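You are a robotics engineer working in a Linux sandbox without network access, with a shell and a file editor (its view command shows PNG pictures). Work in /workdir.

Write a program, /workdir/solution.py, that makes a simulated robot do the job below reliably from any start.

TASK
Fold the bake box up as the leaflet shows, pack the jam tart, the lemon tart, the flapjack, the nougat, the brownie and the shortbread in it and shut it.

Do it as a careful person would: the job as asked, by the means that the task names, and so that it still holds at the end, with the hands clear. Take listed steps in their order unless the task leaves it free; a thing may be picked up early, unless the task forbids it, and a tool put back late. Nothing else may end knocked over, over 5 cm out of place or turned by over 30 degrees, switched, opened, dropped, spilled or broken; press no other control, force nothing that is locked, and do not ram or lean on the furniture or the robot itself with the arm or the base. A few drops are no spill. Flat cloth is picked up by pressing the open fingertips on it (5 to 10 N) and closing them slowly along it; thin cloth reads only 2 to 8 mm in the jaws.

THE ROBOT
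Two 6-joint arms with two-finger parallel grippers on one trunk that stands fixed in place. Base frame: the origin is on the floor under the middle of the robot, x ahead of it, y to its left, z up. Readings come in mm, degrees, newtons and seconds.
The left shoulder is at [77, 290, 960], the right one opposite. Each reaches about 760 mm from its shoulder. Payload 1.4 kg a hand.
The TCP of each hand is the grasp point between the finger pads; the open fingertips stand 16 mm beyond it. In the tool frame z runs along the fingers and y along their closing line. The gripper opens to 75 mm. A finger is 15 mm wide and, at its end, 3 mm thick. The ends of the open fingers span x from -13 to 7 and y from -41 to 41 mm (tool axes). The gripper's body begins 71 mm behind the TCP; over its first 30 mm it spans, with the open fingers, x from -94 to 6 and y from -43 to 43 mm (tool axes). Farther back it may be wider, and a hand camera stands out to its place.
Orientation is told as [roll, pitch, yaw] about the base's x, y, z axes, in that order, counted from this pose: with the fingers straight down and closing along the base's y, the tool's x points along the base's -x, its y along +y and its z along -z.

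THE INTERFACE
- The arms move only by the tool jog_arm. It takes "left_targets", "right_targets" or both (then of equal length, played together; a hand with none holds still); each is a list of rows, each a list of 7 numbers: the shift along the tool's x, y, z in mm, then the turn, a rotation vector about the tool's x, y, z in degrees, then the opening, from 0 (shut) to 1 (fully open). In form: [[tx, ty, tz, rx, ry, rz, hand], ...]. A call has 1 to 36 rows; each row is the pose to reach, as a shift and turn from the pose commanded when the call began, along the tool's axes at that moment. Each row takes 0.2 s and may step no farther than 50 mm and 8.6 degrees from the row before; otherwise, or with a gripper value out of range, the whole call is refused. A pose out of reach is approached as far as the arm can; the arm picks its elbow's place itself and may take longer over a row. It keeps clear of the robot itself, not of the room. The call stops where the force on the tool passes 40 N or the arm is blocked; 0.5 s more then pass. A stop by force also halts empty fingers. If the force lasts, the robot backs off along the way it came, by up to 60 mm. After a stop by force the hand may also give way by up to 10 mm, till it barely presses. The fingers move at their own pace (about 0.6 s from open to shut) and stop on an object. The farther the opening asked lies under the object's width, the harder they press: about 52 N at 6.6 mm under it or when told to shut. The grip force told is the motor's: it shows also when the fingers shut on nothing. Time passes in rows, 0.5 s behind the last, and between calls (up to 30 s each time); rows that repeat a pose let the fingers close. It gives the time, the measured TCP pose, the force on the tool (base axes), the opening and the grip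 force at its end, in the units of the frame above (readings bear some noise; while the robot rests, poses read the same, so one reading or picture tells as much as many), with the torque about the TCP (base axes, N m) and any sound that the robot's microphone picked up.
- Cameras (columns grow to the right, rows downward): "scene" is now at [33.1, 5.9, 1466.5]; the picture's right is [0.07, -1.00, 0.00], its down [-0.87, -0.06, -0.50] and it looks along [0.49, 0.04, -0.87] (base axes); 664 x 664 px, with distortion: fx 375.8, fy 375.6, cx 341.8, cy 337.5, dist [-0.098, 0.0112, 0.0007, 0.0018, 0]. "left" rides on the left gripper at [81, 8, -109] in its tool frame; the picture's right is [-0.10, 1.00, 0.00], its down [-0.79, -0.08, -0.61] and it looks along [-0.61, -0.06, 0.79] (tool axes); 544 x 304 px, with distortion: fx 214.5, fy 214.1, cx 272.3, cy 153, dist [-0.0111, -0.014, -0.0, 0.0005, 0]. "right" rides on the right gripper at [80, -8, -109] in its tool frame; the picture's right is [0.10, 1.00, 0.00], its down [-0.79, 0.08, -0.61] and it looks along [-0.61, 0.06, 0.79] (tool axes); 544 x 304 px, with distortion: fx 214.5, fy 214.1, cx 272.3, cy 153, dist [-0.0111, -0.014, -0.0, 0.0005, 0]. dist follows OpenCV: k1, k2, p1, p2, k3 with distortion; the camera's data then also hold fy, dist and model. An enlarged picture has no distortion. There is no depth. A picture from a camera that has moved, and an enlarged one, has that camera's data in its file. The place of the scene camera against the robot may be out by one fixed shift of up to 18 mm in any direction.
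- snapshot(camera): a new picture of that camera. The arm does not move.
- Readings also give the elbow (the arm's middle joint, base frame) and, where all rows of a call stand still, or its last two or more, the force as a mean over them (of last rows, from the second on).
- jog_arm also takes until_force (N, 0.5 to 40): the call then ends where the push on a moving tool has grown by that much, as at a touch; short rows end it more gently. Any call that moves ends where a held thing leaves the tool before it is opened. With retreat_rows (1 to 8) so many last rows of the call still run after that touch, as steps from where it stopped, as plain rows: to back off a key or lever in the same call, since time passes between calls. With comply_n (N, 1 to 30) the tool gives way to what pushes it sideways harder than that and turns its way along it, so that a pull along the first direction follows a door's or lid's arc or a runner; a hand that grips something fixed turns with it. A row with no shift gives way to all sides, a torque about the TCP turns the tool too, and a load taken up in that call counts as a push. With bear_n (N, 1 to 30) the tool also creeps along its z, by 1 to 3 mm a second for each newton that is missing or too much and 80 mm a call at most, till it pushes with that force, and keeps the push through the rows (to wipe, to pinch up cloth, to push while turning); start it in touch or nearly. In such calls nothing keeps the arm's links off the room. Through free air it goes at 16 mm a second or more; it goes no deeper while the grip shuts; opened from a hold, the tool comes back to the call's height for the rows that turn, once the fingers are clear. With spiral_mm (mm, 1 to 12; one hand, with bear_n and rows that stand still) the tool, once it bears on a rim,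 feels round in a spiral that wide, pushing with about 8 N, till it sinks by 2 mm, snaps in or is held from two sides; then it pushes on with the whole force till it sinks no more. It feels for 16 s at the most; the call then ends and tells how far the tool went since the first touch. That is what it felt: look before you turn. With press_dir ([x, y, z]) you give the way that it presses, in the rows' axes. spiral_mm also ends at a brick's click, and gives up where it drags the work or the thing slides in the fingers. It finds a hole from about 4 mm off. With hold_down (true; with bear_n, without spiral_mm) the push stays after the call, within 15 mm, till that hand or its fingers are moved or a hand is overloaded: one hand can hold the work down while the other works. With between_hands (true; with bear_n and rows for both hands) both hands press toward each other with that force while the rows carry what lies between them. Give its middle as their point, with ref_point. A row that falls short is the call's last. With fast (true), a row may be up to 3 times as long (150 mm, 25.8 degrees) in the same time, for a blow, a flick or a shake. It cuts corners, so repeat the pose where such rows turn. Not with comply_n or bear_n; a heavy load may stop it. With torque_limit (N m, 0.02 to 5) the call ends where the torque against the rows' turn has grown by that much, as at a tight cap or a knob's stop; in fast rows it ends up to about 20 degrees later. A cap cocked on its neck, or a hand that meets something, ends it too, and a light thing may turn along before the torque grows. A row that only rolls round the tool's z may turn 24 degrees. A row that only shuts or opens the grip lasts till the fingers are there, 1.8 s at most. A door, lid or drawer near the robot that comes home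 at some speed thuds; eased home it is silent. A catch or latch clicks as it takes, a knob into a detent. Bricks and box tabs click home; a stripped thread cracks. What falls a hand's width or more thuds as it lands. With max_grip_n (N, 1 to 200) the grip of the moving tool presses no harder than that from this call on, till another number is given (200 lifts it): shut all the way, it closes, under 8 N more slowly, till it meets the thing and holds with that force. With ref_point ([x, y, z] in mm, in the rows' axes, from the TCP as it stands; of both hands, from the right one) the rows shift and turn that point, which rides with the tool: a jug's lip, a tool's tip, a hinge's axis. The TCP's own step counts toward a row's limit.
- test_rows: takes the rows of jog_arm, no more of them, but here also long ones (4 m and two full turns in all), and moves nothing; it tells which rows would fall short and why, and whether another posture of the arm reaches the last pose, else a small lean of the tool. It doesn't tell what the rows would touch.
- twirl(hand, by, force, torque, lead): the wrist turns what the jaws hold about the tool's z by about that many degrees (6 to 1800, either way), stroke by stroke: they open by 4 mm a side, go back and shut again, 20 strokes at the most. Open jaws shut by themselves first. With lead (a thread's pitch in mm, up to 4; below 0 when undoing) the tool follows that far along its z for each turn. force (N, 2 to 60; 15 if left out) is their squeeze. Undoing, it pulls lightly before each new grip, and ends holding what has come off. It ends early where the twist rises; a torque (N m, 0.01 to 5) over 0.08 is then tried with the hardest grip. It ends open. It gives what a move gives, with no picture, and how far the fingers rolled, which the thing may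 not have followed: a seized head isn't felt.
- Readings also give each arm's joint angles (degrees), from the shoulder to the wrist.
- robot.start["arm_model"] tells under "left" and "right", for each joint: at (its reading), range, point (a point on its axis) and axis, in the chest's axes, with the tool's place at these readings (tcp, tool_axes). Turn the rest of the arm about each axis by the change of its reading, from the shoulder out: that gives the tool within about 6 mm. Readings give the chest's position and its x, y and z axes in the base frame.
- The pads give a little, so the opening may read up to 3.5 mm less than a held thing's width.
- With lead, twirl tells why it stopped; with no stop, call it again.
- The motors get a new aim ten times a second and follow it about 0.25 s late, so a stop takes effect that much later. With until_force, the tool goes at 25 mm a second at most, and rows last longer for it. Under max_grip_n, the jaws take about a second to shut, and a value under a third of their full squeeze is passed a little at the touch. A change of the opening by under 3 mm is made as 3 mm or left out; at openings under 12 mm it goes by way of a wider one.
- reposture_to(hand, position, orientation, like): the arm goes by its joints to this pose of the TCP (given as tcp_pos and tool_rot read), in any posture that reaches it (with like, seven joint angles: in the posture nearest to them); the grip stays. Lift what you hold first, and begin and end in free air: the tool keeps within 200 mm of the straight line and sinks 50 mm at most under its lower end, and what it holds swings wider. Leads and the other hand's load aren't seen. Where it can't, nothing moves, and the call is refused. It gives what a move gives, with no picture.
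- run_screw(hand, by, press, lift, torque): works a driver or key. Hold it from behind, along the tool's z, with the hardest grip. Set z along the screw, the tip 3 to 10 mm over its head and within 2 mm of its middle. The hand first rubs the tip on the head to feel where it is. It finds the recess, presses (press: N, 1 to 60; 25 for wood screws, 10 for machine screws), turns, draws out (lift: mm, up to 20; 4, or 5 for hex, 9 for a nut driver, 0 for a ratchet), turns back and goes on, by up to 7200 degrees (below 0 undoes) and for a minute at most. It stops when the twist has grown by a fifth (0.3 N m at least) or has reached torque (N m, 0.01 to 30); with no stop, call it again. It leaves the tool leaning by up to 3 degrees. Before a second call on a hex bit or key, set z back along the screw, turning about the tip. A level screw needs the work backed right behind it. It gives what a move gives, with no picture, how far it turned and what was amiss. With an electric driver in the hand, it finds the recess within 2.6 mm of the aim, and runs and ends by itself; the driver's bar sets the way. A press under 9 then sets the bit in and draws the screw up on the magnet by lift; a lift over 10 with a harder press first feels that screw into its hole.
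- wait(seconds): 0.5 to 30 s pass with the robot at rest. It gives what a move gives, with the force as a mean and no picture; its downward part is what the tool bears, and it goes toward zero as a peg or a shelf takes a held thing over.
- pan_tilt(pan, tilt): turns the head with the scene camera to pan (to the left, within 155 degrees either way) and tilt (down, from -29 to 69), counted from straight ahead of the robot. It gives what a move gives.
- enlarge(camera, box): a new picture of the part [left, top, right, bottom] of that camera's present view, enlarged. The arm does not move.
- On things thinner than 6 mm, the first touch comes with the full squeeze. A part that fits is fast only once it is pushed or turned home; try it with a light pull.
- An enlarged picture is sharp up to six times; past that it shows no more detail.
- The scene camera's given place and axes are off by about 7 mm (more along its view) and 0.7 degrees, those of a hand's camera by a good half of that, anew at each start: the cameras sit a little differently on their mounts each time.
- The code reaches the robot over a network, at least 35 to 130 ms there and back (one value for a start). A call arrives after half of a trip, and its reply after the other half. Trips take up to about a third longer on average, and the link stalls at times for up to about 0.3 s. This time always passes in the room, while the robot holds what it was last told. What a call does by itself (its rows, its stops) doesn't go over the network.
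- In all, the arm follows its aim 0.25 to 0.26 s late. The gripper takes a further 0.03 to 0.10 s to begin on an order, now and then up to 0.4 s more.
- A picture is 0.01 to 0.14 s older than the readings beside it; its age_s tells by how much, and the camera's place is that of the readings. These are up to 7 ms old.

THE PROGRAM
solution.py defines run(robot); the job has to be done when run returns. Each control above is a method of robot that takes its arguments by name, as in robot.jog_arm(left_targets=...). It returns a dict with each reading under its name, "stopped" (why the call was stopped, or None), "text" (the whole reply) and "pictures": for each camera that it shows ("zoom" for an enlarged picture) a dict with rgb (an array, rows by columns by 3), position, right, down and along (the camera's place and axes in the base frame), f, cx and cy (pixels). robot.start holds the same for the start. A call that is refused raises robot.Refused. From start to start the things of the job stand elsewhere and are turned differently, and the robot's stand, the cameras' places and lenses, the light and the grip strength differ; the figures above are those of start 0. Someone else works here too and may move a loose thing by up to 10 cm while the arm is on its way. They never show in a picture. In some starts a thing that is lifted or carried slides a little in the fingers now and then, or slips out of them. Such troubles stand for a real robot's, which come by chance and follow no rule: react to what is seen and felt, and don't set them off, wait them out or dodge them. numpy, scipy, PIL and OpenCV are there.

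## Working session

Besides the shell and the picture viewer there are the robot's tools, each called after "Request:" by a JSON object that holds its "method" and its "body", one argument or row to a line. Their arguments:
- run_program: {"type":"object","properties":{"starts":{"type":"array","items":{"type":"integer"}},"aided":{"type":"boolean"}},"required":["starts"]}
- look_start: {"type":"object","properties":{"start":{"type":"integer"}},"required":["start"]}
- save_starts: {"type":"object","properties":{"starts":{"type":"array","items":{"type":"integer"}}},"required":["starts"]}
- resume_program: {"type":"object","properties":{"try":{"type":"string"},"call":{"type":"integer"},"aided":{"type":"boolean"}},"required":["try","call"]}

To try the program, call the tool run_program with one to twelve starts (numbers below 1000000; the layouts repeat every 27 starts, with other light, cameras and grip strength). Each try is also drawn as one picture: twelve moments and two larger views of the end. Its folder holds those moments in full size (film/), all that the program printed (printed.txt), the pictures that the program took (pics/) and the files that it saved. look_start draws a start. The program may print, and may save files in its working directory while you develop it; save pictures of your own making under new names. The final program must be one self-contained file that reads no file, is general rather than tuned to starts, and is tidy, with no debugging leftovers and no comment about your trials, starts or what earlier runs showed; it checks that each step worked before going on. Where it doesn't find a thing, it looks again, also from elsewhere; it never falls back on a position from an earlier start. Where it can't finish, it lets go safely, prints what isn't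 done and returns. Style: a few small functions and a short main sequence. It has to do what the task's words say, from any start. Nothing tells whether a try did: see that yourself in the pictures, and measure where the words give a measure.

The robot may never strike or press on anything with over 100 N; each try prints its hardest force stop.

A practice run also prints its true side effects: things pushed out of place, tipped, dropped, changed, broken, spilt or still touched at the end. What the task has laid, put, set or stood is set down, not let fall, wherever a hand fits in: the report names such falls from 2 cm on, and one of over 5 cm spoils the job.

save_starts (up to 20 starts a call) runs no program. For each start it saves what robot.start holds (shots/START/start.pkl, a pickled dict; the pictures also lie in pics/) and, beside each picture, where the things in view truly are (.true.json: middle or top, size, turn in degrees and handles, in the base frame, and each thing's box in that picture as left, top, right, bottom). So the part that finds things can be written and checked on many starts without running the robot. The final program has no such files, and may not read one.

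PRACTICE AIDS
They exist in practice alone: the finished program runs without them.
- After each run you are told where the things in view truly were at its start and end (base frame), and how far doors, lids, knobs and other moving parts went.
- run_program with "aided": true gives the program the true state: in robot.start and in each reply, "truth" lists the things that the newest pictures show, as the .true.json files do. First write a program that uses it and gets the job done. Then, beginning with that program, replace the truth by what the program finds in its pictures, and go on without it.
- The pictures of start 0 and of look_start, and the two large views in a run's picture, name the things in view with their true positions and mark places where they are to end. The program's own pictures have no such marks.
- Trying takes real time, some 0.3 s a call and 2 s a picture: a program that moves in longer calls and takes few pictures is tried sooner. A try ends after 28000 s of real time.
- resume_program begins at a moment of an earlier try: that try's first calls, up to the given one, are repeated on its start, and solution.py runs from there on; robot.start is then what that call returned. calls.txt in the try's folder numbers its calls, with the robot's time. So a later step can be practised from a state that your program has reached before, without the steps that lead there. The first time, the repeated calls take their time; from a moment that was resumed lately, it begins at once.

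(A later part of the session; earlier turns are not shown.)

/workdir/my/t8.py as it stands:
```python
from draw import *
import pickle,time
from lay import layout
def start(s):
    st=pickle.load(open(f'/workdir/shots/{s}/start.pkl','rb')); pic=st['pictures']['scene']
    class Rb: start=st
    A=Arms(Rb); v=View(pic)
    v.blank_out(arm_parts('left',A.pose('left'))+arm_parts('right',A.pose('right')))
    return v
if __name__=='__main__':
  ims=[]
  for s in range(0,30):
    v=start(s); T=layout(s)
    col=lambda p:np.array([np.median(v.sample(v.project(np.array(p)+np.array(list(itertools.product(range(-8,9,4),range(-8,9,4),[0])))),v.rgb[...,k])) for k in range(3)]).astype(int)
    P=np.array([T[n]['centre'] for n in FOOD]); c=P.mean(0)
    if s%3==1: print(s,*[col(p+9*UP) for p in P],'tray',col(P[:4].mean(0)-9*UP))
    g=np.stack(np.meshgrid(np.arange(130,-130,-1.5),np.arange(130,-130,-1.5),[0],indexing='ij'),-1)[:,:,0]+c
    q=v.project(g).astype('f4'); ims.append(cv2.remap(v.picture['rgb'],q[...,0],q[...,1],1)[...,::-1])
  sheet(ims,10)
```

```bash
cd /workdir; cat src/d_plan.py src/e_fold.py
```

```text
class Jaws:
    """Poses of a hand that closes across a crease. Tilt raises the outer finger; lean and along suit the arm's reach."""

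    def __init__(self, box, name, sign, lean, along):
        crease, self.out, _ = box.crease(name)
        self.sign, self.across = sign, np.cross(self.out, UP)
        self.foot = np.array([*crease[:2], TABLE]) + along * self.across
        self.level = turn(self.out, lean) @ np.column_stack([-sign * self.across, sign * self.out, -UP])
        self.sideways = self.across * (self.level[:, 2] @ self.across) / self.level[2, 2]

    def __call__(self, inward, height, tilt, gap, push=(0, 0), finger=-1, squeeze=0.0, share=0.0):
        """The inner (-1) or outer (1) fingertip lies so far inward of the crease and so high, and pushes (inward, down)."""
        pose = Pose(self.foot - inward * self.out + height * (UP + self.sideways), turn(self.across, tilt) @ self.level,
                    gap - squeeze, -push[0] * self.out - push[1] * UP, TIP + finger * self.sign * gap / 2 * Y)
        pose.point = pose.point - finger * share * gap * self.out
        return pose


def jaw_styles(alongs, leans=(-20, -10, 0, 10, 20)):
    return {(sign, lean, along): 0.4 * abs(lean) + 0.04 * abs(along) for sign in (1, -1) for lean in leans for along in alongs}


def room_round(pose, balls):
    """How far the hand keeps from these balls, and its body from what may lie on the table."""
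    hull = pose.hull()
    return min(clearance(np.c_[hull, np.full(len(hull), -1.5)], balls), hull[FINGER_SIDE == 0, 2].min() - TABLE - 22)


BULK = np.array([[-44, 0, -166, 60], [-44, 0, -86, 62], [88, 0, -118, 28], [-15, 0, -15, 35]])


class Work:
    """A hand's piece of work: its key poses in each style, the styles' costs, and the other hand's work that helps with it."""

    def __init__(self, box, keys, styles, touched, helper=None, hands=HANDS, berth=10):
        home = box.but(place=(0, 0, 0))
        walls, ways = home.balls(touched), [keys(home, *style) for style in styles]
        room = np.array([min(room_round(pose, walls) for pose in way) for way in ways])
        self.keys, self.styles, self.helper, self.hands = keys, list(styles), helper, hands
        self.costs = np.array(list(styles.values())) + 2 * np.maximum(0, berth - room)
        self.p, self.R = np.array([[x.p for x in way] for way in ways]), np.array([[x.R for x in way] for way in ways])
        self.bulk = np.array([[[*(x.p + x.R @ ball[:3]), ball[3]] for x in way for ball in BULK] for way in ways])
        if helper:
            self.apart = np.array([[clearance(mine, theirs) for theirs in helper.bulk] for mine in self.bulk])

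    def scores(self, hand, places):
        """How well the hand can work in each style with the box at each of the places, leaving room for the other hand."""
        Z = turn(UP, places[:, 2])[:, None, None]
        p = (Z @ self.p[..., None])[..., 0] + places[:, None, None] * [1, 1, 0]
        scores = np.minimum(leeway(hand, p, Z @ self.R).min(-1), 25) - self.costs
        if self.helper:
            pairs = np.minimum(self.helper.scores(other(hand), places)[:, None], (self.apart - 15) / 1.5 - self.helper.costs)
            scores = np.minimum(scores, pairs.max(2) + 4) + 0.01 * scores
        return scores


def pin_pose(box, spot, yaw, tilt):
    """Both fingertips press the box down at the spot (u, v)."""
    return Pose(box.at(*spot, CARD), aim(box.place[2] + yaw, tilt, 0), 70, -23 * UP)


def pin_work(box, spots):
    """The ways to pin the box at one of the spots, each of which has its cost."""
    styles = {(spot, yaw, tilt): cost + 0.12 * abs(tilt) for spot, cost in spots.items() for yaw in range(0, 360, 30)
              for tilt in (0, 15, 30, 42, -20) if abs(spot[0]) + 35 * abs(np.sin(np.radians(yaw))) < 80}
    return Work(box, lambda *style: [pin_pose(*style)], styles, (), berth=16)


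def best_plan(work, box, hand, scores):
    """The plan (score, hand, style, the other hand's style) for the best of the styles, with the arms clear of each other."""
    style, helper = work.styles[scores.argmax()], work.helper
    if not helper:
        return scores.max(), hand, style, None
    keys, helps, best = work.keys(box, *style), helper.scores(other(hand), box.place[None])[0], (-99, None)
    busy = arm_balls(hand, keys + [keys[1].shifted(90 * UP)])
    helps = np.minimum(helps, work.apart[scores.argmax()] / 1.5 - helper.costs)
    for i in np.argsort(-helps):
        if helps[i] <= max(best[0], -8):
            break
        room = clearance(arm_balls(other(hand), helper.keys(box, *helper.styles[i])), busy)
        best = max(best, (min(helps[i], (room - 15) / 1.5 - helper.costs[i]), helper.styles[i]), key=lambda b: b[0])
    return min(scores.max(), best[0] + 4), hand, style, best[1]


def plan_here(work, box):
    return max((best_plan(work, box, hand, work.scores(hand, box.place[None])[0]) for hand in work.hands), key=lambda p: p[0])


def grip_work(box, sides):
    """The ways to take one of these side walls between the fingers."""
    def keys(box, side, sign, lean):
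        astride = Jaws(box, side, sign, lean, 0)(-2 - 0.35 * (90 - box.angles[side]), 22, 0, 38, finger=0)
        return [astride, astride.shifted(0 * UP, 0)]
    styles = {(side, sign, lean): 0.15 * abs(lean) for side in sides for sign in (1, -1) for lean in (-30, -15, 0, 15, 30)}
    return Work(box, keys, styles, [name for side in sides for name in family(side)])


def push_work(box):
    """The ways to push the flat blank straight at its centre of weight, with both fingertips on the table against an edge."""
    def keys(box, heading, roll, tilt):
        yaw = box.place[2] + heading
        ahead, R = polar(X, Y, yaw), aim(yaw, tilt, roll)
        corner = max(([-8, 0, 15.5], [5, 0, 15.5]), key=lambda point: R @ point @ (0.2 * ahead - UP))
        spot = box.at(*{0: (-138, 55), 90: (0, -175), 180: (138, 55), 270: (0, 305)}[heading])
        return [Pose(spot - away * ahead, R, 70, force * ahead - 5 * UP, np.array(corner)) for away, force in ((18, 0), (0, 2))]
    styles = {(heading, roll, tilt): 0.1 * abs(tilt) for heading in range(0, 360, 90) for roll in (0, 180) for tilt in range(-36, 37, 12)}
    return Work(box, keys, styles, (), berth=0)


def slide_work(box):
    """The box is slid by a side wall, or pushed while none stands."""
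    sides = [side for side in SIDES if box.angles[side] > 70]
    return grip_work(box, sides) if sides else push_work(box)


def room_at(box, table, places):
    """Above 0 at the places where the box lies on the table, clear of all else."""
    points = box.but(place=(0, 0, 0)).footprint()
    return table.free((points @ turn(UP, -places[:, 2]))[..., :2] + places[:, None, :2], 15 if box.height() > 40 else 60).min(1)


def slides(box, table):
    """The places that one or two straight slides lead to, cheapest first: (cost, place, (shift, hand, style) of the first slide)."""
    size, step, grips = np.array([17, 21, 37]), np.array([20, 20, 10]), slide_work(box)
    start = np.clip(np.rint((box.place - [250, 10, box.place[2] - 180]) / step), 0, size - 1)
    cells = np.array(list(np.ndindex(*size)))
    places = box.place + (cells - start) * step
    room = room_at(box, table, places)
    holds = np.full((len(places), 2, len(grips.styles)), -99, 'f4')
    for part in np.array_split(np.nonzero(room > min(0, room_at(box, table, box.place[None])[0] - 4))[0], 20):
        holds[part] = np.stack([grips.scores(hand, places[part]) for hand in HANDS], 1)
    ends = np.nonzero((room > 0) & (holds.max((1, 2)) > 3))[0]

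    def from_cell(cell):
        line = np.rint(np.linspace(cell, cells[ends], 9)).astype(int)
        worst = holds.reshape(*size, -1)[tuple(np.moveaxis(line, -1, 0))].min(0)
        shift = (cells[ends] - cell) * step
        if grips.styles[0][0] not in SIDES:
            aheads = np.array([polar(X, Y, box.place[2] + heading) for heading, _, _ in grips.styles * 2])
            worst[np.linalg.norm(np.cross(shift[:, None] * [1, 1, 9], aheads), axis=2) > 0.2 * shift @ aheads.T] = -99
        cost = 1 + 0.012 * np.hypot(*shift[:, :2].T) + 0.02 * np.abs(shift[:, 2]) + np.maximum(0, 14 - worst.max(1))
        return np.where(worst.max(1) > 3, cost, np.inf), worst.argmax(1)
    direct, grip = from_cell(start)
    costs, first = direct.copy(), np.arange(len(ends))
    for hub in np.random.default_rng(0).permutation(np.nonzero(direct < 12)[0])[:2400 // holds[0].size]:
        total = direct[hub] + from_cell(cells[ends[hub]])[0]
        first[total < costs], costs = hub, np.minimum(costs, total)
    costs += 0.015 * np.hypot(*(places[ends, :2] - [380, 160]).T) + 0.03 * np.abs((places[ends, 2] + 195) % 360 - 180)
    hand, style = np.divmod(grip[first], len(grips.styles))
    return [(costs[i], places[ends[i]], (places[ends[first[i]]] - box.place, HANDS[hand[i]], grips.styles[style[i]]))
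            for i in np.argsort(costs) if costs[i] < np.inf]


def plan_move(work, box, table):
    """The work's score at the best place that the box can be slid to, and the first slide on the way there."""
    options, tried, best = slides(box, table), [], (-999, -999, None)
    for batch in (options[i:i + 200] for i in range(0, len(options), 200)):
        costs, places = (np.array([option[k] for option in batch]) for k in (0, 1))
        if 25 - work.costs.min() - costs[0] < best[0] + 2:
            break
        for hand in work.hands:
            scores = work.scores(hand, places)
            hopes = scores.max(1) - costs
            for i in np.argsort(-hopes):
                if hopes[i] > max(best[0] + 1, -25) and not any(hand == h and np.abs(places[i] - p).sum() < 35 for h, p in tried):
                    tried.append((hand, places[i]))
                    score = best_plan(work, box.but(place=places[i]), hand, scores[i])[0]
                    best = max(best, (score - costs[i], score, batch[i][2]), key=lambda b: b[0])
    return best[1:]


PRESS = 25
FLAPS = {'left side': 47.2, 'right side': 47.2, 'wall top': 50.6, 'left lid wing': 38, 'right lid wing': 38, 'lid flap': 38}


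def flap_work(box, name):
    def keys(box, *style):
        jaws = Jaws(box, name, *style)
        return [jaws(20, CARD, -3, 75), jaws(30, CARD, 38, 25)]
    return Work(box, keys, jaw_styles((-16, 0, 16) if 'wall' in name else (-30, 0, 30)), family(name))


def nip_stroke(arms, hand, jaws, depth, length, rest, top):
    """One fingertip pins the card down while the other nips the flap's edge, and the hand tilts to lift it."""
    span, height = polar(X, Y, rest)[:2] * length
    arms.move(hand, [jaws(depth, CARD, -2.5, span + depth, (0, PRESS), squeeze=13, share=0.3)] * 5, max_grip_n=12)
    if arms.gap(hand) < span + depth - 11:
        return
    inside = arms.gap(hand) - span

    def chord(tilt):
        run, rise = polar(X, Y, tilt)[:2] * inside
        return run + np.sqrt(max(length ** 2 - (rise + height) ** 2, 400))
    steps = [(-2.5, 0.2), (-2.5, 0.1), (-2, 0), (-1, 0), (0, 0), (1, 0), (2.5, 0)] if rest < 8 else [(-1, 0.1), (1, 0)]
    steps += [(tilt, 0) for tilt in np.r_[np.arange(4, top, 3.5), [top] * 12]]
    arms.move(hand, [jaws(depth, CARD, tilt, chord(tilt), (0, PRESS), squeeze=8, share=share) for tilt, share in steps])
    note('  stroke %.1f/%.1f chord %.1f' % (inside, depth, chord(top)), hand)
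    arms.move(hand, [jaws(depth, CARD, top / 2, min(75, chord(top) + 10), (0, 14)), jaws(depth, CARD, 0, 75, (0, 7))], 12)


def overfold(arms, hand, jaws, depth, length):
    """Shuts the jaws on a raised flap, folds it far past upright and presses it down, as the card springs back by almost half."""
    arms.move(hand, [jaws(depth, CARD, 0, gap, (0, 20)) for gap in np.r_[np.arange(72, depth + 4, -4), [depth + 4] * 2]], max_grip_n=10)
    if arms.gap(hand) > depth + 9:
        arms.move(hand, [jaws(depth, CARD, 0, 75, (0, 7))], 12)
        return False
    way = [jaws(depth, CARD, tilt, (depth * np.sin(np.radians(angle)) + 2) / np.cos(np.radians(angle - 90 - tilt)), (0, 22), share=0.3)
           for angle, tilt in [(88 + tilt, tilt) for tilt in range(4, 37, 4)] + [(angle, 36) for angle in range(128, 149, 4)]]
    radius = 0.62 * depth
    press = [jaws(*(radius * polar(-X, Y, angle) + 3 * Y)[:2], tilt, way[-1].gap, (0, load), finger=1)
             for angle, tilt, load in ((144, 28, 17), (149, 15, 34), (141, 33, 5))]
    firm = bool(radius > 0.6 * length)
    arms.move(hand, way, max_grip_n=20)
    note('  tilted', hand)
    arms.move(hand, press[:2] if firm else way[-1:], max_grip_n=20)
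    arms.wait(5 if firm else 1)
    note('  over %.1f %s' % (way[-1].gap, arms.reply[hand + '_force']), hand)
    arms.move(hand, press[2:] * firm + [jaws(depth, CARD, 30, depth + 8, (0, 6)), jaws(depth, CARD, 15, 72, (0, 4)), jaws(depth, 8, 0, 75)], 14)
    return True


def land(job, hand, jaws, depth, gap=75):
    """Sets the inner fingertip down on the card, with the outer one beyond the flap's edge."""
    job.hover(hand, jaws(depth, 40, -2.5, gap))
    job.arms.move(hand, [jaws(depth, height, -2.5, gap) for height in (40, 22, 9, 4, -1, -1)]
                  + [jaws(depth, CARD, -2.5, gap, (0, 22), share=0.3)] * 2, 12)


def fold_flap(job, name, wanted):
    """Folds a flap with one hand until it rests at the wanted angle."""
    length, locked, presses = FLAPS[name], 36 if wanted > 60 else 90, 0
    for _ in range(12):
        if job.box.bend(name) >= wanted - 2 * max(0, presses - 2):
            return
        hand, style = job.stage(flap_work(job.box, name), name)
        rest, jaws = job.box.bend(name), Jaws(job.box, name, *style)
        depth = min(68 - length * np.cos(np.radians(rest)), 30 if rest < locked or name == 'wall top' else 1.27 * length)
        land(job, hand, jaws, depth)
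        if rest < locked:
            nip_stroke(job.arms, hand, jaws, depth, length, rest, 26 if rest < 8 else 36)
            job.suppose(name, rest + 15)
        elif overfold(job.arms, hand, jaws, depth, length):
            job.suppose(name, 80)
            presses += 1
        else:
            locked = min(rest + 4, 55)
        job.survey()
    raise Trouble(f'the {name} does not stay up')


def ear_pose(box, name, angle, face, spin, toward, tilt):
    """The rear one of two fingers astride an ear touches it at this angle. The fingers' straight edge, which turns along
    by the share spin, and their lean are told as angles of the ear."""
    def heading(a):
        return np.degrees(np.arctan2(*polar(out, inward, a)[1::-1]))
    crease, out, inward = box.crease(name)
    along = np.cross(out, inward)
    crease = crease + along * (TABLE + 14 - crease[2]) / along[2]
    edge = face + spin * np.clip(angle, 0, 70)
    R = aim(heading(toward), tilt, heading(edge) + 180 - heading(toward))
    rear = np.sign(R[:, 1] @ polar(out, inward, edge + (90 if face > 45 else -90)))
    finger = (HAND[FINGER_SIDE == rear] - TIP) @ R.T
    ray, push = polar(out, inward, angle), polar(out, inward, angle + 90)
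    push = unit(push * [1, 1, 0])
    low, high = (np.max(finger[finger[:, 2] < height] @ push) for height in (8, 40))
    tip = crease + 42 * ray - (high + CARD / 2) * push
    pose = Pose([*tip[:2], TABLE + 13 + 34 * max(0, rear * R[2, 1])], R, 34, push * np.clip(angle / 100, 0, 1.3), TIP + 17 * rear * Y)
    pose.overhang, pose.clear = high - low, pose.shifted(-19 * push)
    return pose


def ear_work(box, name):
    """Pushed high up, an ear tips its side over and jams on the floor, so the fingertip has to lead."""
    def keys(box, *style):
        return [ear_pose(box, name, min(box.angles[name], 0), *style).clear, ear_pose(box, name, 70, *style), ear_pose(box, name, 148, *style)]
    turns = [(180, 0), (180, 0.6), (150, 0), (120, 0), (90, 0.5), (0, 1), (20, 1)]
    walls, leans = box.balls(), [(0, 0)] + list(itertools.product(range(0, 360, 30), (12, 24, 36)))
    styles = {style: 0.2 * ear_pose(box, name, 148, *style).overhang + 0.15 * style[3] + 2 * style[1]
              for style in (a + b for a in turns for b in leans)
              if max(ear_pose(box, name, angle, *style).overhang for angle in (5, 30, 55)) < 2 and room_round(keys(box, *style)[0].shifted(25 * UP), walls) > 7}
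    pins = {(u, v): abs(v) / 90 for v in (0, 100, -115, 160, 215) for u in (-40, 40)}
    return Work(box, keys, styles, [name], pin_work(box, pins))


def fold_ear(job, name):
    """Sweeps an ear round until it rests square to its side."""
    for peak in (152, 160, 166):
        if job.box.angles[name] > 76:
            return
        hand, style = job.stage(ear_work(job.box, name), name)
        way = [ear_pose(job.box, name, angle, *style) for angle in np.linspace(job.box.angles[name], peak, 14)]
        job.hover(hand, way[0].clear)
        job.arms.move(hand, [way[0].clear, way[0].clear] + way[:-1], 14)
        job.arms.follow(hand, way[-2:] + [copy.copy(way[-1])], 2)
        job.arms.wait(6)
        note('  swept')
        back = [ear_pose(job.box, name, angle, *style).shifted(0 * UP) for angle in np.linspace(peak, 65, 7)]
        job.arms.move(hand, back + [back[-1].shifted(55 * UP)], 14)
        job.suppose(name, 70)
        job.survey()
    job.expect(name, 74)


def carry_pose(jaws, fold, wall, gap, force=0):
    """The jaws hold the inner wall, which rested at the angle fold, and the front wall stands at the angle wall."""
    lean = min(90 - fold, 45) * (1 - wall / 90)
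    tip = CARD / 2 * Y + 47.2 * polar(-X, Y, wall) + 28 * polar(-X, Y, np.interp(wall, [0, 10], [fold, 90 - lean]))
    return jaws(*tip[:2], -lean, gap, force * polar(-Y, X, wall)[:2], finger=0)


def carry_work(box):
    """The pin is near the crease, or the base would come up with the wall."""
    def keys(box, *style):
        return [carry_pose(Jaws(box, 'front wall', *style), box.bend('wall top'), wall, 28) for wall in (0, 45, 85)]
    pins = pin_work(box, {(u, v): (v + 25) / 10 for v in (-25, -5, 15) for u in (0, -35, 35)})
    return Work(box, keys, jaw_styles((-50, -20, 0, 20, 50), range(-36, 37, 12)), family('front wall'), pins)


def raise_front(job):
    """Takes the raised inner wall by its faces and carries the front wall up with it."""
    hand, style = job.stage(carry_work(job.box), 'front wall', 'wall top')
    jaws, fold = Jaws(job.box, 'front wall', *style), job.box.bend('wall top')
    rest = job.box.angles['front wall'] * (job.box.angles['front wall'] > 6)
    start = carry_pose(jaws, fold, rest, 28)
    job.hover(hand, start.shifted(-45 * start.R[:, 2]))
    job.arms.move(hand, [start.shifted(-45 * start.R[:, 2]), start] + [start.shifted(0 * UP, 0)] * 5, 12, max_grip_n=30)
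    note('  pinched', hand)
    if not 1.2 < job.arms.gap(hand) < 6:
        raise Trouble('the inner wall is not in the fingers')
    job.arms.follow(hand, [carry_pose(jaws, fold, wall, 0, min(4, wall / 4)) for wall in [*np.linspace(rest + 8, 88, 10), 88]], 4)
    job.arms.wait(3)
    note('  carried', hand)
    back = [carry_pose(jaws, fold, wall, gap, force) for wall, gap, force in ((80, 0, 3), (68, 0, 1.5), (55, 0, 0), (55, 30, 0), (55, 30, 0))]
    job.arms.move(hand, back + [back[-1].shifted(-45 * back[-1].R[:, 2])], 12)
    job.suppose('front wall', 40)
    job.survey()
    job.expect('front wall', 28)


def roll_pose(jaws, wall, fold, force=(0, 0), play=7):
    """The inner fingertip is on the inner wall, which is folded so far from the front wall. The outer one has this play."""
    links = (47.2, wall), (6.7, wall + min(fold, 95)), (26, wall + fold), (CARD / 2, wall + fold - 90)
    tip = CARD / 2 * Y + sum(length * polar(-X, Y, angle) for length, angle in links)
    chord = tip - 26 * polar(-X, Y, wall) + (CARD / 2 + play) * X
    return jaws(*tip[:2], -min(np.degrees(np.arctan2(chord[1], chord[0])), 50), np.linalg.norm(chord), force)


def roll_way(box, jaws):
    """The front wall is stood up first. Only then is the inner wall rolled down, or it would push the ears away."""
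    rest, fold = box.angles['front wall'], min(box.bend('wall top'), 120)
    way = [roll_pose(jaws, rest - 10, fold - 12)]
    for wall, bend, force in np.linspace((rest, fold, 0), (88, max(fold, 50), 4), 6):
        way.append(roll_pose(jaws, wall, bend, force * polar(-Y, X, wall + 30)[:2]))
    for bend in np.linspace(bend, 142, 10)[1:]:
        way.append(roll_pose(jaws, 90, bend, (np.interp(bend, [100, 142], [3.5, -2]), np.interp(bend, [50, 80, 110], [2, 5, 12]))))
    return way


def roll_work(box):
    def keys(box, *style):
        jaws = Jaws(box, 'front wall', *style)
        return [*roll_way(box, jaws)[::5], jaws(8, 15, 9, 10)]
    pins = {(u, v): abs(v - 100) / 40 for v in (100, 45, 160) for u in (0, -40, 40)}
    return Work(box, keys, jaw_styles((-16, 0, 16)), family('front wall') + EARS[::2], pin_work(box, pins))


def roll_front(job):
    """Rolls the inner wall down over the ears, squeezes its tabs along the floor and drags them down into their slots."""
    arms = job.arms
    hand, style = job.stage(roll_work(job.box), 'front wall', 'wall top')
    jaws = Jaws(job.box, 'front wall', *style)
    way = roll_way(job.box, jaws)
    job.hover(hand, way[0].shifted(10 * UP + 15 * jaws.out))
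    arms.follow(hand, way, 8, tries=3)
    note('  rolled', hand)
    way = [roll_pose(jaws, 90, fold, (1, force), play) for fold, force, play in np.linspace((142, 13, 3), (160, 5, -1), 8)]
    for _ in range(3):
        way += [jaws(-CARD / 2, 26, tilt, 9.5, (1, 2), finger=1, squeeze=8) for tilt in (4, 0, -4, -8, -11, -11, -11, -8, -5, -2, 0, 0)]
        arms.move(hand, way, max_grip_n=60)
        note('  squeezed %.1f' % (arms.pose(hand).point[2] - TABLE), hand)
        way, height = [], arms.pose(hand).point[2] - TABLE
        arms.move(hand, [jaws(-CARD / 2, height - 4, tilt, 9.5, (1, 14), finger=1, squeeze=8) for tilt in (0, 0, 3, 6, 9, 9, 9, 9)], max_grip_n=12)
        note('  dragged %.1f' % (arms.pose(hand).point[2] - TABLE), hand)
        if arms.clicks >= 2:
            break
    loose = jaws(3.2, 24, 0, 30 if arms.clicks >= 2 else 72, finger=0)
    arms.move(hand, [loose] * 4 + [loose.shifted(55 * UP)], 12)
    note('  loose', hand)
    job.box = job.box.but(dict.fromkeys(family('front wall'), 90))


def press_tabs(job):
    """Presses on the wall top with both fingertips, harder and harder, until the tabs click into their slots."""
    def keys(box, yaw, tilt, inward=5.5, force=0):
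        return [Pose(box.at(0, inward - 76.5, 50), aim(box.place[2] + yaw, tilt, 0), 40, -force * UP)]
    arms, styles = job.arms, {(yaw, tilt): 0.6 * abs(tilt) for yaw in (90, 270) for tilt in range(-15, 16, 5)}
    hand, style = job.stage(Work(job.box, keys, styles, PANELS), 'front wall', 'wall top')
    job.hover(hand, *keys(job.box, *style))
    for inward in (5.5, 9.5, 1.5):
        top, = keys(job.box, *style, inward)
        arms.follow(hand, [top.shifted(14 * UP), top.shifted(7 * UP)], 2)
        for force in (2, 9, 16, 23, 29):
            arms.move(hand, keys(job.box, *style, inward, force) * 3, 10)
            note('  press %s %s' % (force, np.round((arms.pose(hand).point - top.point) @ job.box.frame('base')[0], 1)))
            if arms.clicks >= 2 or arms.pose(hand).point[2] < TABLE + 40:
                break
        arms.move(hand, [top, top.shifted(20 * UP)], 10)
        if arms.clicks >= 2:
            return
    raise Trouble('the tabs do not click home')


def lock_front(job):
    """Locks the front wall round the ears, and with them the sides."""
    for part in (roll_front, press_tabs):
        if job.arms.clicks < 2:
            part(job)
    job.locked, job.creases_at_work = family('front wall') + SIDES + EARS[::2], ()
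    job.box = job.box.but(dict.fromkeys(job.locked, 90))
    job.survey()


def square_side(job, name):
    """Pinches a side wall upright: where it leans out, its ear stands too high for the inner wall to pass."""
    hand, style = job.stage(grip_work(job.box, [name]), name)
    jaws = Jaws(job.box, *style, 0)
    way = [jaws(-5, 72, 0, 38, finger=0), jaws(-2, 22, 0, 38, finger=0)] + [jaws(1.5, 22, 4, 0, finger=0)] * 12
    job.hover(hand, way[1])
    job.arms.move(hand, way, 14, max_grip_n=12)
    note('  squared', hand)
    if not 1.2 < job.arms.gap(hand) < 6:
        raise Trouble(f'the {name} is not in the fingers')
    job.arms.move(hand, [jaws(1, 22, 2, 10, finger=0), way[1], way[1], way[0]], 14)
    job.survey()
```

```bash
cd /workdir; cat src/c_seefood.py src/c_view.py; cat my/ed.py; cat lg.sh
```

```text
class Pastry(NamedTuple):
    length: float
    width: float
    height: float
    colour: tuple
    slot: tuple


FOOD = {'jam tart': Pastry(42, 41, 17, (167, 6, 24), (-49, 29)), 'lemon tart': Pastry(42, 41, 17, (235, 191, 30), (49, 29)),
        'flapjack': Pastry(42, 36, 18, (200, 139, 51), (-49, -27)), 'nougat': Pastry(40, 30, 20, (234, 149, 160), (0, 30)),
        'brownie': Pastry(38, 38, 20, (108, 62, 31), (49, -27)), 'shortbread': Pastry(44, 28, 17, (226, 199, 136), (0, -24))}
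TRAY, WOOD = TABLE + 4, np.array([201, 162, 106])


def balanced(view):
    """The view with its colours as logarithms, in the light in which the table's wood has its usual colour."""
    view, colours = copy.copy(view), view.colours(level_grid((450, 0, TABLE), 350, 10)[14:-14])
    light = np.percentile(np.vstack([colours[colours[..., 0] > 1.25 * colours[..., 2] + 9], WOOD]), 60, axis=0) / WOOD
    view.rgb = np.log(view.rgb / light + 40).astype('f4')
    return view


def unlikeness(shades, name):
    """How far these shades are from a pastry's colour. The tarts' fillings may shine."""
    shines = (-25, 0, 25, 55) if 'tart' in name else [0]
    off = np.array([shades - np.log(np.clip(np.add(FOOD[name].colour, shine), 0, 255) + 40) for shine in shines])
    return np.linalg.norm(off - 0.6 * off.mean(-1, keepdims=True), axis=-1).min(0) * (0.8 if 'tart' in name else 1)


def find_food(view, allowed, before):
    """The spots of the pastries in sight: each is a lone patch with its colour and outline, most likely where it was before."""
    view, grid, fits, spots = balanced(view), level_grid((450, 0, TRAY + 18), 450, 3), [], {}
    shades = view.colours(grid)
    smooth = cv2.blur(shades, (5, 5)) + 0 * view.sample(view.project(grid))[..., None]
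    steps = [np.roll(smooth, np.rint(11 * polar(X, Y, angle)[:2]).astype(int), (0, 1)) for angle in range(0, 360, 15)] - smooth
    apart = np.nan_to_num(np.sort(np.sum(steps * unit(np.nansum(steps, 0) + 1e-6), -1), 0)[[3, 13]].min(0), nan=-1)
    for name in FOOD:
        scores = np.minimum(2 * apart, 0.35 + 0.1 * apart) - cv2.blur(unlikeness(shades, name), (7, 7)) - 9 * (allowed(grid[..., :2]) < 0)
        for _ in range(4):
            near = grid.reshape(-1, 3)[scores.argmax()]
            scores[np.linalg.norm(grid - near, axis=2) < 30] = -9
            score, spot = fit_pastry(view, name, near, 12)
            fits.append((score + np.interp(np.linalg.norm((spot - before[name])[:2]), [10, 30, 120, 160], [0.1, 0, 0, -0.1]) if name in before else score, spot, name))
    for score, spot, name in sorted(fits, key=lambda fit: -fit[0]):
        if score > 0 and name not in spots and all(np.linalg.norm((spot - taken)[:2]) > 24 for taken in spots.values()):
            spots[name] = spot
    return spots


def fit_pastry(view, name, near, span):
    """The spot (x, y, z of its foot, yaw) at which a pastry's outline fits the view best, after a score that is above 0 if it is there."""
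    length, width, height = FOOD[name][:3]
    foot, round_ = np.array([*near[:2], TRAY]), 'tart' in name
    corners = np.array([width / 2 * polar(X, Y, angle) for angle in range(0, 360, 45)] if round_
                       else list(itertools.product((-length / 2, length / 2), (-width / 2, width / 2), [0])))
    shifts, fits = level_grid(0, span, 1.5).reshape(-1, 1, 3), []
    unlike = unlikeness(view.colours(level_grid(foot + height * UP, 8, 4).reshape(-1, 3) + shifts), name).mean(1)
    for yaw in range(0, 1 if round_ else 180, 5):
        low = foot + corners @ turn(UP, yaw).T
        high = view.eye + (low + height * UP - view.eye) * (view.eye[2] - TRAY) / (view.eye[2] - TRAY - height)
        outline = np.vstack([low, high])[ConvexHull(np.vstack([low, high])[:, :2]).vertices]
        runs = np.repeat(np.roll(outline, -1, 0) - outline, 5, 0)
        points = np.repeat(outline, 5, 0) + runs * np.tile(np.arange(0.1, 1, 0.2), len(outline))[:, None] + shifts
        inner, outer = (view.colours(points + k * unit(np.cross(runs, UP))) for k in (-2, 2))
        scores = np.average(np.sqrt(np.minimum(np.linalg.norm(inner - outer, axis=2), 0.8)), 1, np.linalg.norm(runs, axis=1)) - 0.3 * unlike
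        fits.append((scores.max() - unlike[scores.argmax()] - 0.25, *(foot + shifts[scores.argmax(), 0]), yaw))
    return max(fits)[0], np.array(max(fits)[1:])


CAMERAS = ('scene',) + HANDS
SLACK = np.r_[20, 20, 6, 0, 0, 1, 0.1, 0.1, 0, np.tile([2.5, 2.5, 2.5, 0.3, 0.3, 0.3], 2)]
BOARD = [level_grid((x, y, 880), 55, 55) for x in (5, 115) for y in range(-385, 386, 110)]


def mounted(view, mount):
    return view.moved(mount[:3], spun(mount[3:]), view.eye)


def match_camera(view, blank):
    """Fits a view to the blank, allowing for a camera that points some degrees off."""
    turned = [mounted(view, np.r_[0, 0, 0, spin @ view.axes]) for spin in level_grid(0, 4, 0.4).reshape(-1, 3)]
    turned.sort(key=lambda option: -support([option], blank, reach=3).sum())
    return max((match([option], blank, (10, 10, 2, 0, 0, 8, 0.7, 0.7, 0), (), 24, 4) for option in turned[:3]), key=lambda fit: agreement(*fit))


class Cameras:
    """Takes pictures. It knows how far each camera sits off its given place, and how to trim that while the arms are parked."""

    def __init__(self, arms):
        self.arms, self.robot, self.parked = arms, arms.robot, {}
        self.mounts, self.trims = ({camera: np.zeros(6) for camera in CAMERAS} for _ in range(2))

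    def placed(self, camera, picture):
        """The view in a picture, without what the arms hide."""
        view = View(picture)
        if camera in HANDS:
            (p, R), pose = self.arms.read(camera), self.arms.pose(camera)
            view.in_tool = view.moved(-p, R.T, p)
            view.eye, view.axes = (getattr(mounted(view.in_tool, self.mounts[camera]).moved(pose.p, pose.R), key) for key in ('eye', 'axes'))
        view.blank_out(sum((arm_parts(hand, self.arms.pose(hand))[:3 if hand == camera else None] for hand in HANDS), BOARD))
        return view

    def whole(self, camera):
        self.arms.wait(0.5)
        return self.placed(camera, self.robot.snapshot(camera=camera)['pictures'][camera])

    def enlarged(self, camera, points):
        """The view of these points from the head or a parked hand."""
        pixels, size = self.parked[camera].project(points), np.array(self.parked[camera].white.shape[::-1])
        corner = np.clip(pixels.min(0) - 5, 0, size - 60)
        frame = np.r_[corner, np.clip(pixels.max(0) + 5, corner + 50, size - 1)].astype(int).tolist()
        return mounted(self.placed(camera, self.robot.enlarge(camera=camera, box=frame)['pictures']['zoom']), self.trims[camera])

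    def watch(self, box, cameras=CAMERAS):
        """Enlarged views of the box."""
        self.arms.wait(0.5)
        points = np.vstack([box.footprint() + 30 * way for way in (X, -X, Y, -Y, UP)])
        return [self.enlarged(camera, points) for camera in cameras]

    def align(self, blank):
        """Trims the parked cameras until they show the blank at its true place."""
        for camera in CAMERAS:
            self.parked[camera], self.trims[camera] = self.whole(camera), np.zeros(6)
            view, = self.watch(blank, [camera])
            (seen,), there = match_camera(view, blank)
            keep('align', [view], blank, [seen], there, ())
            if agreement([seen], there) < 0.7:
                raise Trouble('the blank has been moved')
            seen = seen.along_with(there, blank)
            self.trims[camera] = np.r_[seen.eye - view.eye, spin_of(seen.axes.T @ view.axes)]
            self.parked[camera] = mounted(self.parked[camera], self.trims[camera])


def overviews(hand, box):
    """Varied poses from which a hand's camera has the whole blank in view."""
    idle = arm_balls(other(hand), [PARKED[other(hand)]])
    for roll, lean, v in ((-75, 0, 100), (-20, 20, 20), (25, -10, 100), (80, 10, 20)):
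        target, options = box.at(0, v), []
        azimuth = np.degrees(np.arctan2(*(target - SHOULDER[hand])[1::-1]))
        for tilt, far, share in itertools.product(range(-30, 41, 10), range(300, 520, 40), (1, 0.6)):
            pose = Pose(target, aim(azimuth, tilt, share * roll), 75, tool_point=[80 - 0.61 * far, 0, 0.79 * far - 109]).shifted(0 * UP)
            room = min(reach(hand, [pose]), pose.hull()[:, 2].min() - TABLE - 60, 600 - pose.hull()[:, 0].max(),
                       clearance(arm_balls(hand, [pose]), idle) - 60, 14)
            options.append((5 * room - far / 10 - 0.3 * abs(tilt - lean) + 20 * share, pose))
        yield max(options, key=lambda option: option[0])[1]


APEXES = np.array([[5, -39.2, 16], [5, 39.2, 16]])


def fingertips(views):
    """Where the open fingers end in a hand's pictures: they alone are dark in all of them."""
    light = np.max([view.rgb[..., 0] for view in views], 0)
    tips = []
    for corner in views[0].in_tool.project(APEXES).astype(int) - 32:
        patch = cv2.resize(light[corner[1]:, corner[0]:][:64, :64], None, fx=4, fy=4)
        rows, columns = np.nonzero(patch < (np.percentile(patch, 2) + np.median(patch)) / 2)
        tips.append(corner + np.array([columns[rows < rows.min() + 6].mean(), rows.min() - 2]) / 4 - 0.375)
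    return np.array(tips)


def sightings(cameras, box):
    """Views of the blank from several poses of each hand, with the hand and its joints' readings."""
    for hand in HANDS:
        for pose in overviews(hand, box):
            cameras.arms.travel(hand, pose)
            yield cameras.whole(hand), hand, cameras.arms.joints(hand) - cameras.arms.zero[hand]
        cameras.arms.park(hand)


def calibration(sights, box):
    """The blank at its true place, and for each hand the joints' zero errors and the camera's mount."""
    tips = {hand: fingertips([view for view, h, _ in sights if h == hand]) for hand in HANDS}
    spread = np.r_[15, 15, 1, np.tile([1.2, 1.5, 1.5, 2.5, 2, 2.5, 6, 6, 6, 0.4, 0.4, 0.4], 2)]

    def unpacked(x):
        return box.but(place=box.place + x[:3]), dict(zip(HANDS, x[3:].reshape(2, 2, 6)))

    def expected(errors, view, hand, joints):
        return mounted(view.in_tool, errors[hand][1]).moved(*forward(hand, joints + errors[hand][0]))

    def misfit(x):
        (blank, errors), terms = unpacked(x), [x / spread]
        for sight, seen, there in fits:
            told, true = expected(errors, *sight), seen.along_with(there, blank)
            terms += [(true.eye - told.eye + 100 * (true.axes[2] - told.axes[2])) / 2, spin_of(true.axes.T @ told.axes) / 0.5]
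        return np.concatenate(terms + [(mounted(view.in_tool, errors[h][1]).project(APEXES) - tips[h]).ravel() / 1.4 for view, h, _ in sights])
    x, fits = np.zeros(27), []
    for span in (72, 54, 24):
        x = least_squares(misfit, x, x_scale=spread, loss='cauchy', f_scale=3).x
        (blank, errors), fits = unpacked(x), []
        for sight in sights:
            view = expected(errors, *sight)
            view.white = sight[0].white
            seen, there = match([view], blank, np.array([30, 30, 6, 0, 0, 20, 4, 4, 0]) * span / 72, (), span, span / 6)
            fits += [(sight, *seen, there)] * int(agreement(seen, there) > 0.78)
    if min(sum(sight[1] == hand for sight, _, _ in fits) for hand in HANDS) < 2:
        raise Trouble('a hand camera does not see the blank')
    x = least_squares(misfit, x, x_scale=spread, loss='cauchy', f_scale=3).x
    note('cal %s rms %.2f' % (len(fits), np.sqrt(np.mean(misfit(x)[27:] ** 2))))
    return unpacked(x)
import os; os.chdir('/workdir')
def sub(f,a,b,n=1):
    s=open(f).read()
    if a not in s: print('!!MISSING',f,a[:70]); return
    open(f,'w').write(s.replace(a,b) if n==0 else s.replace(a,b,n))
def between(f,a,b,new):
    s=open(f).read()
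    if a not in s or (b and b not in s[s.index(a):]): print('!!MISSING',f,a[:50],b); open('my/lost.txt','a').write(new); return
    i=s.index(a); j=s.index(b,i) if b else len(s); open(f,'w').write(s[:i]+new+s[j:])
A,B,C,CF,CV,D,E,F,G,H=['src/%s.py'%n for n in 'a_arm b_box c_see c_seefood c_view d_plan e_fold f_pack g_shut h_job'.split()]
#!/bin/bash
# lg.sh run start from-pattern count
awk -v p="$3" '$0~p{f=1} f' runs/$(printf %03d $1)_start$2/log.txt | sed -e 's/array//; s/np.float64//g; s/[()'"'"',]//g; s/  */ /g; s/ | *$//; s/\[ /[/g' | cut -c1-${5:-130} | head -${4:-60}
```

```bash
cd /workdir/my; cat pk.py; python3 pk.py 71 37 38 53 81 85 86 2>&1 | cut -c1-200 | head -60; cat dry.py
```

```text
from rl import *
run=int(sys.argv[1])
for s in map(int,sys.argv[2:]):
    L=open('/workdir/runs/%03d_start%d/log.txt'%(run,s)).read().split('\n'); ev={}; plan=None
    for l in L:
        m=re.match(r' *\d+ #(\d+) +(\d\d:\d\d )?(.*?) \|',l)
        if not m: continue
        n,t=int(m[1]),m[3]
        if t.startswith('== pack'): name=t.split("'")[1]
        elif t.startswith('plan') and '->' not in t: plan=t.split(' ',2)[2].replace(' None','')
        elif t.startswith('food') and t.count('[')==1: look=t.split('[')[1][:-1].split()
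        elif t.startswith('felt'): felt=t[5:]
        elif t.startswith('took'): ev[n]=('took',name,plan,t.split()[-2:],felt,look)
        elif t.startswith('put'): ev[n]=('put',name,plan); ev[n+1]=('left',name,plan)
    print('---',s)
    for n,kind,A,box,true,food in trace(run,s):
        if n not in ev: continue
        e=ev[n]; h=e[2].split()[0]; P=A.pose(h); f=food.get(e[1]); pad=P.p+P.R@PAD; R,t=box.frame('base'); off=np.r_[box.place[:2]-true[:2],0]
        if e[0]=='took': print(e[1][:2],h[0],'pick',*e[3],'felt',e[4],'look',','.join(e[5][:2]),'g%.0f f%.0f'%(A.gap(h),A.reply[h+'_finger_force']),'off','?' if f is None else '%.0f,%.0f,%.0f'%tuple(pad-f[:3]-off),end=' | ')
        if e[0]=='put': print(e[2].split(' ',1)[1],'pad %.0f,%.0f,%.0f'%tuple((pad-t)@R),end=' ')
        if e[0]=='left': print('at','?' if f is None else '%.0f,%.0f,%.0f y%.0f'%(*((f[:3]+off-t)@R),(f[3]-true[2]+45)%180-45))
--- 37
ja r pick 0 15 felt -1.7 look -7,-3 g36 f4 off -6,-2,-0 | (180, 15) pad -51,30,13 at -44,26,10 y110
le r pick 0 15 felt -1.6 look -12,-5 g35 f5 off -11,-2,0 | (0, 15) pad 46,29,12 at 53,29,10 y101
fl r pick 180 10 felt -1.4 look -12,0 g30 f8 off -12,2,1 | (180, 10) pad -51,-26,15 at -49,-30,11 y-1
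no l pick 180 40 felt 7.0 look -5,-12 g23 f8 off -3,-10,10 | (0, 15) pad 4,31,21 at -2,33,19 y0
br r pick 270 10 felt -2.0 look -12,-2 g32 f6 off -10,-1,0 | (0, 10) pad 46,-25,13 at 54,-26,12 y89
sh l pick 180 30 felt 7.0 look -3,-11 g26 f3 off -3,-10,10 | (0, 15) pad 0,-23,20 at -6,-20,19 y0
--- 38
ja l pick 330 40 felt 7.0 look 18,-11 g36 f4 off 14,-10,10 | (90, 15) pad -48,31,15 at -48,13,10 y-42
le l pick 330 30 felt 7.0 look 22,-11 g32 f6 off 22,-15,10 | (0, 15) pad 50,30,14 at 25,30,10 y36
fl r pick 0 15 felt -3.3 look -6,-1 g32 f3 off -6,-0,-1 | (90, 15) pad -38,-35,14 at -35,-36,11 y91
no r pick 0 20 felt -3.2 look -11,-3 g27 f3 off -11,-1,-1 | (90, 20) pad 4,-16,14 at 6,-12,12 y91
br r pick 270 25 felt -4.4 look -8,-2 g32 f5 off -7,-2,-2 | (90, 25) pad 49,-24,16 at 49,-23,12 y89
sh r pick 0 30 felt -1.6 look -14,-2 g25 f3 off -13,-2,-1 | (90, 30) pad -18,41,14 at -15,48,10 y90
--- 53
ja l pick 195 40 felt 7.0 look -11,-6 g35 f5 off -12,-3,11 | (180, 35) pad -51,29,16 at -43,27,10 y-16
le l pick 300 20 felt 6.9 look -2,-12 g35 f5 off 1,-11,9 | (0, 15) pad 47,29,14 at 38,28,10 y51
fl l pick 270 15 felt 5.5 look -3,-9 g36 f6 off -5,-10,7 | (180, 10) pad -49,-29,13 at -43,-31,11 y90
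no l pick 90 15 felt 3.5 look -5,-7 g34 f5 off -4,-9,7 | (0, 15) pad 4,-2,14 at -3,-1,12 y90
br l pick 180 10 felt 1.6 look -3,-5 g33 f5 off -3,-8,6 | (0, 10) pad 48,-29,14 at 40,-29,12 y90
sh l pick 0 0 felt 7.0 look 12,26 g0 f0 off 14,16,14 | sh l pick 180 5 felt 7.0 look 11,25 g0 f0 off 12,8,14 | sh l pick 270 0 felt 1.8 look 21,5 g0 f9 off 32,6,7 | --- 81
ja l pick 315 30 felt 6.9 look 10,-11 g36 f5 off 11,-11,11 | (270, 15) pad -50,30,15 at -52,41,10 y79
le l pick 300 40 felt 7.0 look 15,-15 g36 f4 off 11,-13,8 | (0, 15) pad 48,31,14 at 35,31,10 y-6
fl l pick 180 30 felt 6.0 look 9,-8 g30 f6 off 9,-11,11 | (270, 15) pad -49,-26,17 at -53,-15,11 y90
no r pick 180 25 felt -0.4 look 3,-2 g26 f4 off 3,-4,2 | (90, 25) pad -6,35,16 at -6,30,12 y89
br l pick 180 30 felt 4.4 look 7,-8 g33 f4 off 8,-8,7 | (0, 10) pad 48,-24,18 at 38,-24,12 y0
sh r pick 180 15 felt 0.1 look 2,1 g24 f4 off 1,1,1 | (90, 15) pad -9,-22,13 at -7,-22,10 y90
--- 85
ja r pick 0 10 felt -1.5 look 2,1 g36 f4 off 3,1,-1 | (180, 10) pad -50,30,12 at -55,29,10 y25
le r pick 0 15 felt -0.6 look 9,3 g36 f5 off 10,2,2 | (0, 15) pad 48,29,13 at 43,25,10 y12
fl r pick 0 10 felt -1.9 look 4,0 g31 f5 off 6,-1,2 | (180, 10) pad -51,-26,13 at -52,-27,11 y-1
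no r pick 0 15 felt -1.5 look 4,2 g26 f3 off 5,2,1 | (0, 15) pad -1,31,14 at -2,28,12 y0
br l pick 180 35 felt 7.0 look 2,-11 g33 f4 off 1,-9,8 | (0, 10) pad 49,-25,18 at 40,-24,12 y89
sh r pick 0 15 felt -0.8 look 4,1 g23 f7 off 5,2,1 | (0, 15) pad -1,25,28 at -2,24,30 y-1
--- 86
ja l pick 330 40 felt 6.4 look 4,-6 g35 f4 off 1,-1,5 | (0, -5) pad -49,26,19 at -68,28,10 y-4
le r pick 0 35 felt -0.4 look -6,-4 g35 f5 off -5,-3,2 | (0, 35) pad 48,36,18 at 49,30,10 y-29
fl l pick 180 35 felt 5.0 look 2,-2 g30 f6 off 3,-2,11 | (0, 10) pad -49,-29,23 at -59,-30,11 y-2
no r pick 180 30 felt -0.2 look -13,-4 g24 f8 off -12,-2,3 | (0, 30) pad 1,29,18 at 9,24,12 y0
br l pick 180 35 felt 3.9 look 0,-3 g34 f3 off -0,-2,5 | (0, 25) pad 48,-33,16 at 48,-32,12 y-2
sh r pick 270 40 felt 0.2 look -7,-4 g37 f7 off -7,-6,5 | (0, 30) pad 0,-28,21 at 5,-32,10 y88
import os; os.environ['OMP_NUM_THREADS']=os.environ['OPENBLAS_NUM_THREADS']='1'
from t8 import *
import core,sys
from multiprocessing import Pool
cv2.setNumThreads(1)
import dev
def table(s):
    f='/workdir/my/tab%d.pkl'%s
    if not os.path.exists(f):
        v=start(s); v.blank_out(BOARD); T=layout(s); b=Box((*T['bake box']['centre'][:2],T['bake box']['yaw'])); M=TableMap(v,b); g=M.grid
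        P=np.array([T[n]['centre'] for n in FOOD]); c=P.mean(0); ax=np.linalg.svd((P-c)[:,:2])[2]; q=(g-c)[...,:2]@ax.T
        col=v.colours(g); wood=(col[...,0]>150)&(col[...,0]>col[...,2]*1.2)&np.isfinite(v.sample(v.project(g)))
        rows=np.nonzero(opened(wood,9)[:,60:300].sum(1)>25)[0]; front=g[rows.min(),0,0]
        far=max(b.footprint()[:,0].max()+35,640)
        M.top=depth_in((g[...,0]>front)&(g[...,1]>-480)&(g[...,1]<720)); M.things=depth_in((np.abs(q)<[120,85]).all(-1)|((g[...,0]>far)&(g[...,1]>-50)&(g[...,1]<400)))
        M.front=front; pickle.dump(M,open(f,'wb'))
    return pickle.load(open(f,'rb'))
def one(s):
    log=[]; core.note=lambda t,h=None: log.append(t); core.keep=core.zoom=lambda *a:0
    T=layout(s)
    class Rb:
        class Refused(Exception): pass
    class FA(Arms):
        def __init__(a):
            a.P=dict(PARKED); a.zero={h:np.zeros(6) for h in HANDS}; a.usual_zero=dict(a.zero); a.unsure=set(); a.laden=False; a.told={h:(0,0,75) for h in HANDS}; a.t=0; a.trail=dict(a.zero)
            a.reply={h+'_force':0 for h in HANDS}; a.low=99; a.room=999; a.fake=None
        def read(a,h): return a.P[h].p,a.P[h].R
        def pose(a,h): return a.P[h].shifted(0*UP)
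        def gap(a,h): return a.fake or a.P[h].gap
        def wait(a,t): a.t+=t
        def move(a,h,way,step=30,**k):
            a.t+=.6+.2*len(in_steps([(x.p,x.R,x.gap) for x in [a.P[h]]+way],step))
            w=min(way,key=lambda x:reach(h,[x]))
            if reach(h,[w])<a.low:
                q,m=inverse(h,w.p,w.R); a.why=('board' if m>reach(h,[w])+1e-6 else 'j%d=%.0f'%((k:=np.minimum(q-LIMITS[0],LIMITS[1]-q).argmin()),q[k]))+'z%.0f'%(w.p[2]-TABLE)
            a.low=min(a.low,reach(h,way)); idle=arm_balls(other(h),[a.P[other(h)]]); a.room=min(a.room,clearance(arm_balls(h,way[::3]),idle))
            a.clicks+=2*(way[-1].gap==40 and way[-1].force[2]<-15)
            a.P[h]=way[-1]; a.told[h]=(0,0,way[-1].gap)
    job=Job.__new__(Job); job.robot=Rb; job.arms=A=FA(); job.held=None; job.table=table(s); job.box=Box((*T['bake box']['centre'][:2],T['bake box']['yaw']))
    job.food={n:np.array([*T[n]['centre'][:2],TRAY,T[n]['yaw']]) for n in FOOD}; inb=set()
    cnt={}; A.clicks=0
    def survey():
        job.clear(*HANDS)
        if job.creases_at_work==('wall top','inner wall'): job.box=job.box.but({'inner wall':20}); return
        for n in job.creases_at_work[:1]:
            if n=='front wall' and job.box.angles[n]>80: return
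            if n=='front wall': job.box=job.box.but({'wall top':24})
            cnt[n]=cnt.get(n,0)+1
            if cnt[n]==2 or n in EARS or n=='front wall' and cnt[n]==1: job.box=job.box.but({n:{'wall top':50,'front wall':50,'lid flap':58,'back wall':90}.get(n,87)})
    job.survey=survey; job.look_at_food=job.check_box=lambda *a:0
    def ff(n):
        job.clear(*HANDS)
        for m in inb: job.food[m]=np.r_[job.box.at(*FOOD[m].slot),0]
    job.find_food=ff
    row=[]; t0=time.time(); slides=0
    for step,*d in steps(job):
        if step is get_ready: continue
        log.clear(); A.low=99; A.room=999; A.fake={lock_front:9,pack:30,raise_front:2.5,square_side:2.5,raise_back:2.5}.get(step)
        sl=Job.slide
        def slide(*a):
            f,A.fake=A.fake,None; sl(job,*a); A.fake=f
        job.slide=slide
        tag=''.join(w[0] for w in d[0].split()).upper() if d else step.__name__
        try: step(job,*d); err=''
        except Trouble as e: err=' !!'+str(e)
        if step is pack: inb.add(d[0])
        n=sum('->' in l for l in log); slides+=n; pl=[l for l in log if l.startswith('plan') and '->' not in l]; sc=float(pl[-1].split()[1]) if pl else -99
        if VERB: print(tag,[l for l in log if l.startswith('p')],job.box.place,'low %.0f room %.0f'%(A.low,A.room),err)
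        if sc<8 or A.low<-5 or A.room<10 or err: row.append('%s%s(%.0f%s%s)%s'%(tag,'>'*n,sc,' l%.0f %s'%(A.low,A.why) if A.low<-5 else '',' r%.0f'%A.room if A.room<10 else '',err))
        if err: row.append(str(job.box.place)); break
    return '%d f%d %ds cpu%d sl%d %s'%(s,job.table.front,A.t,time.time()-t0,slides,' '.join(row))
S=[int(a) for a in sys.argv[1:]] or range(27); VERB=len(S)==1
if __name__=='__main__':
    for r in (map(one,S) if VERB else Pool(2).imap(one,S)): print(r,flush=True)
```

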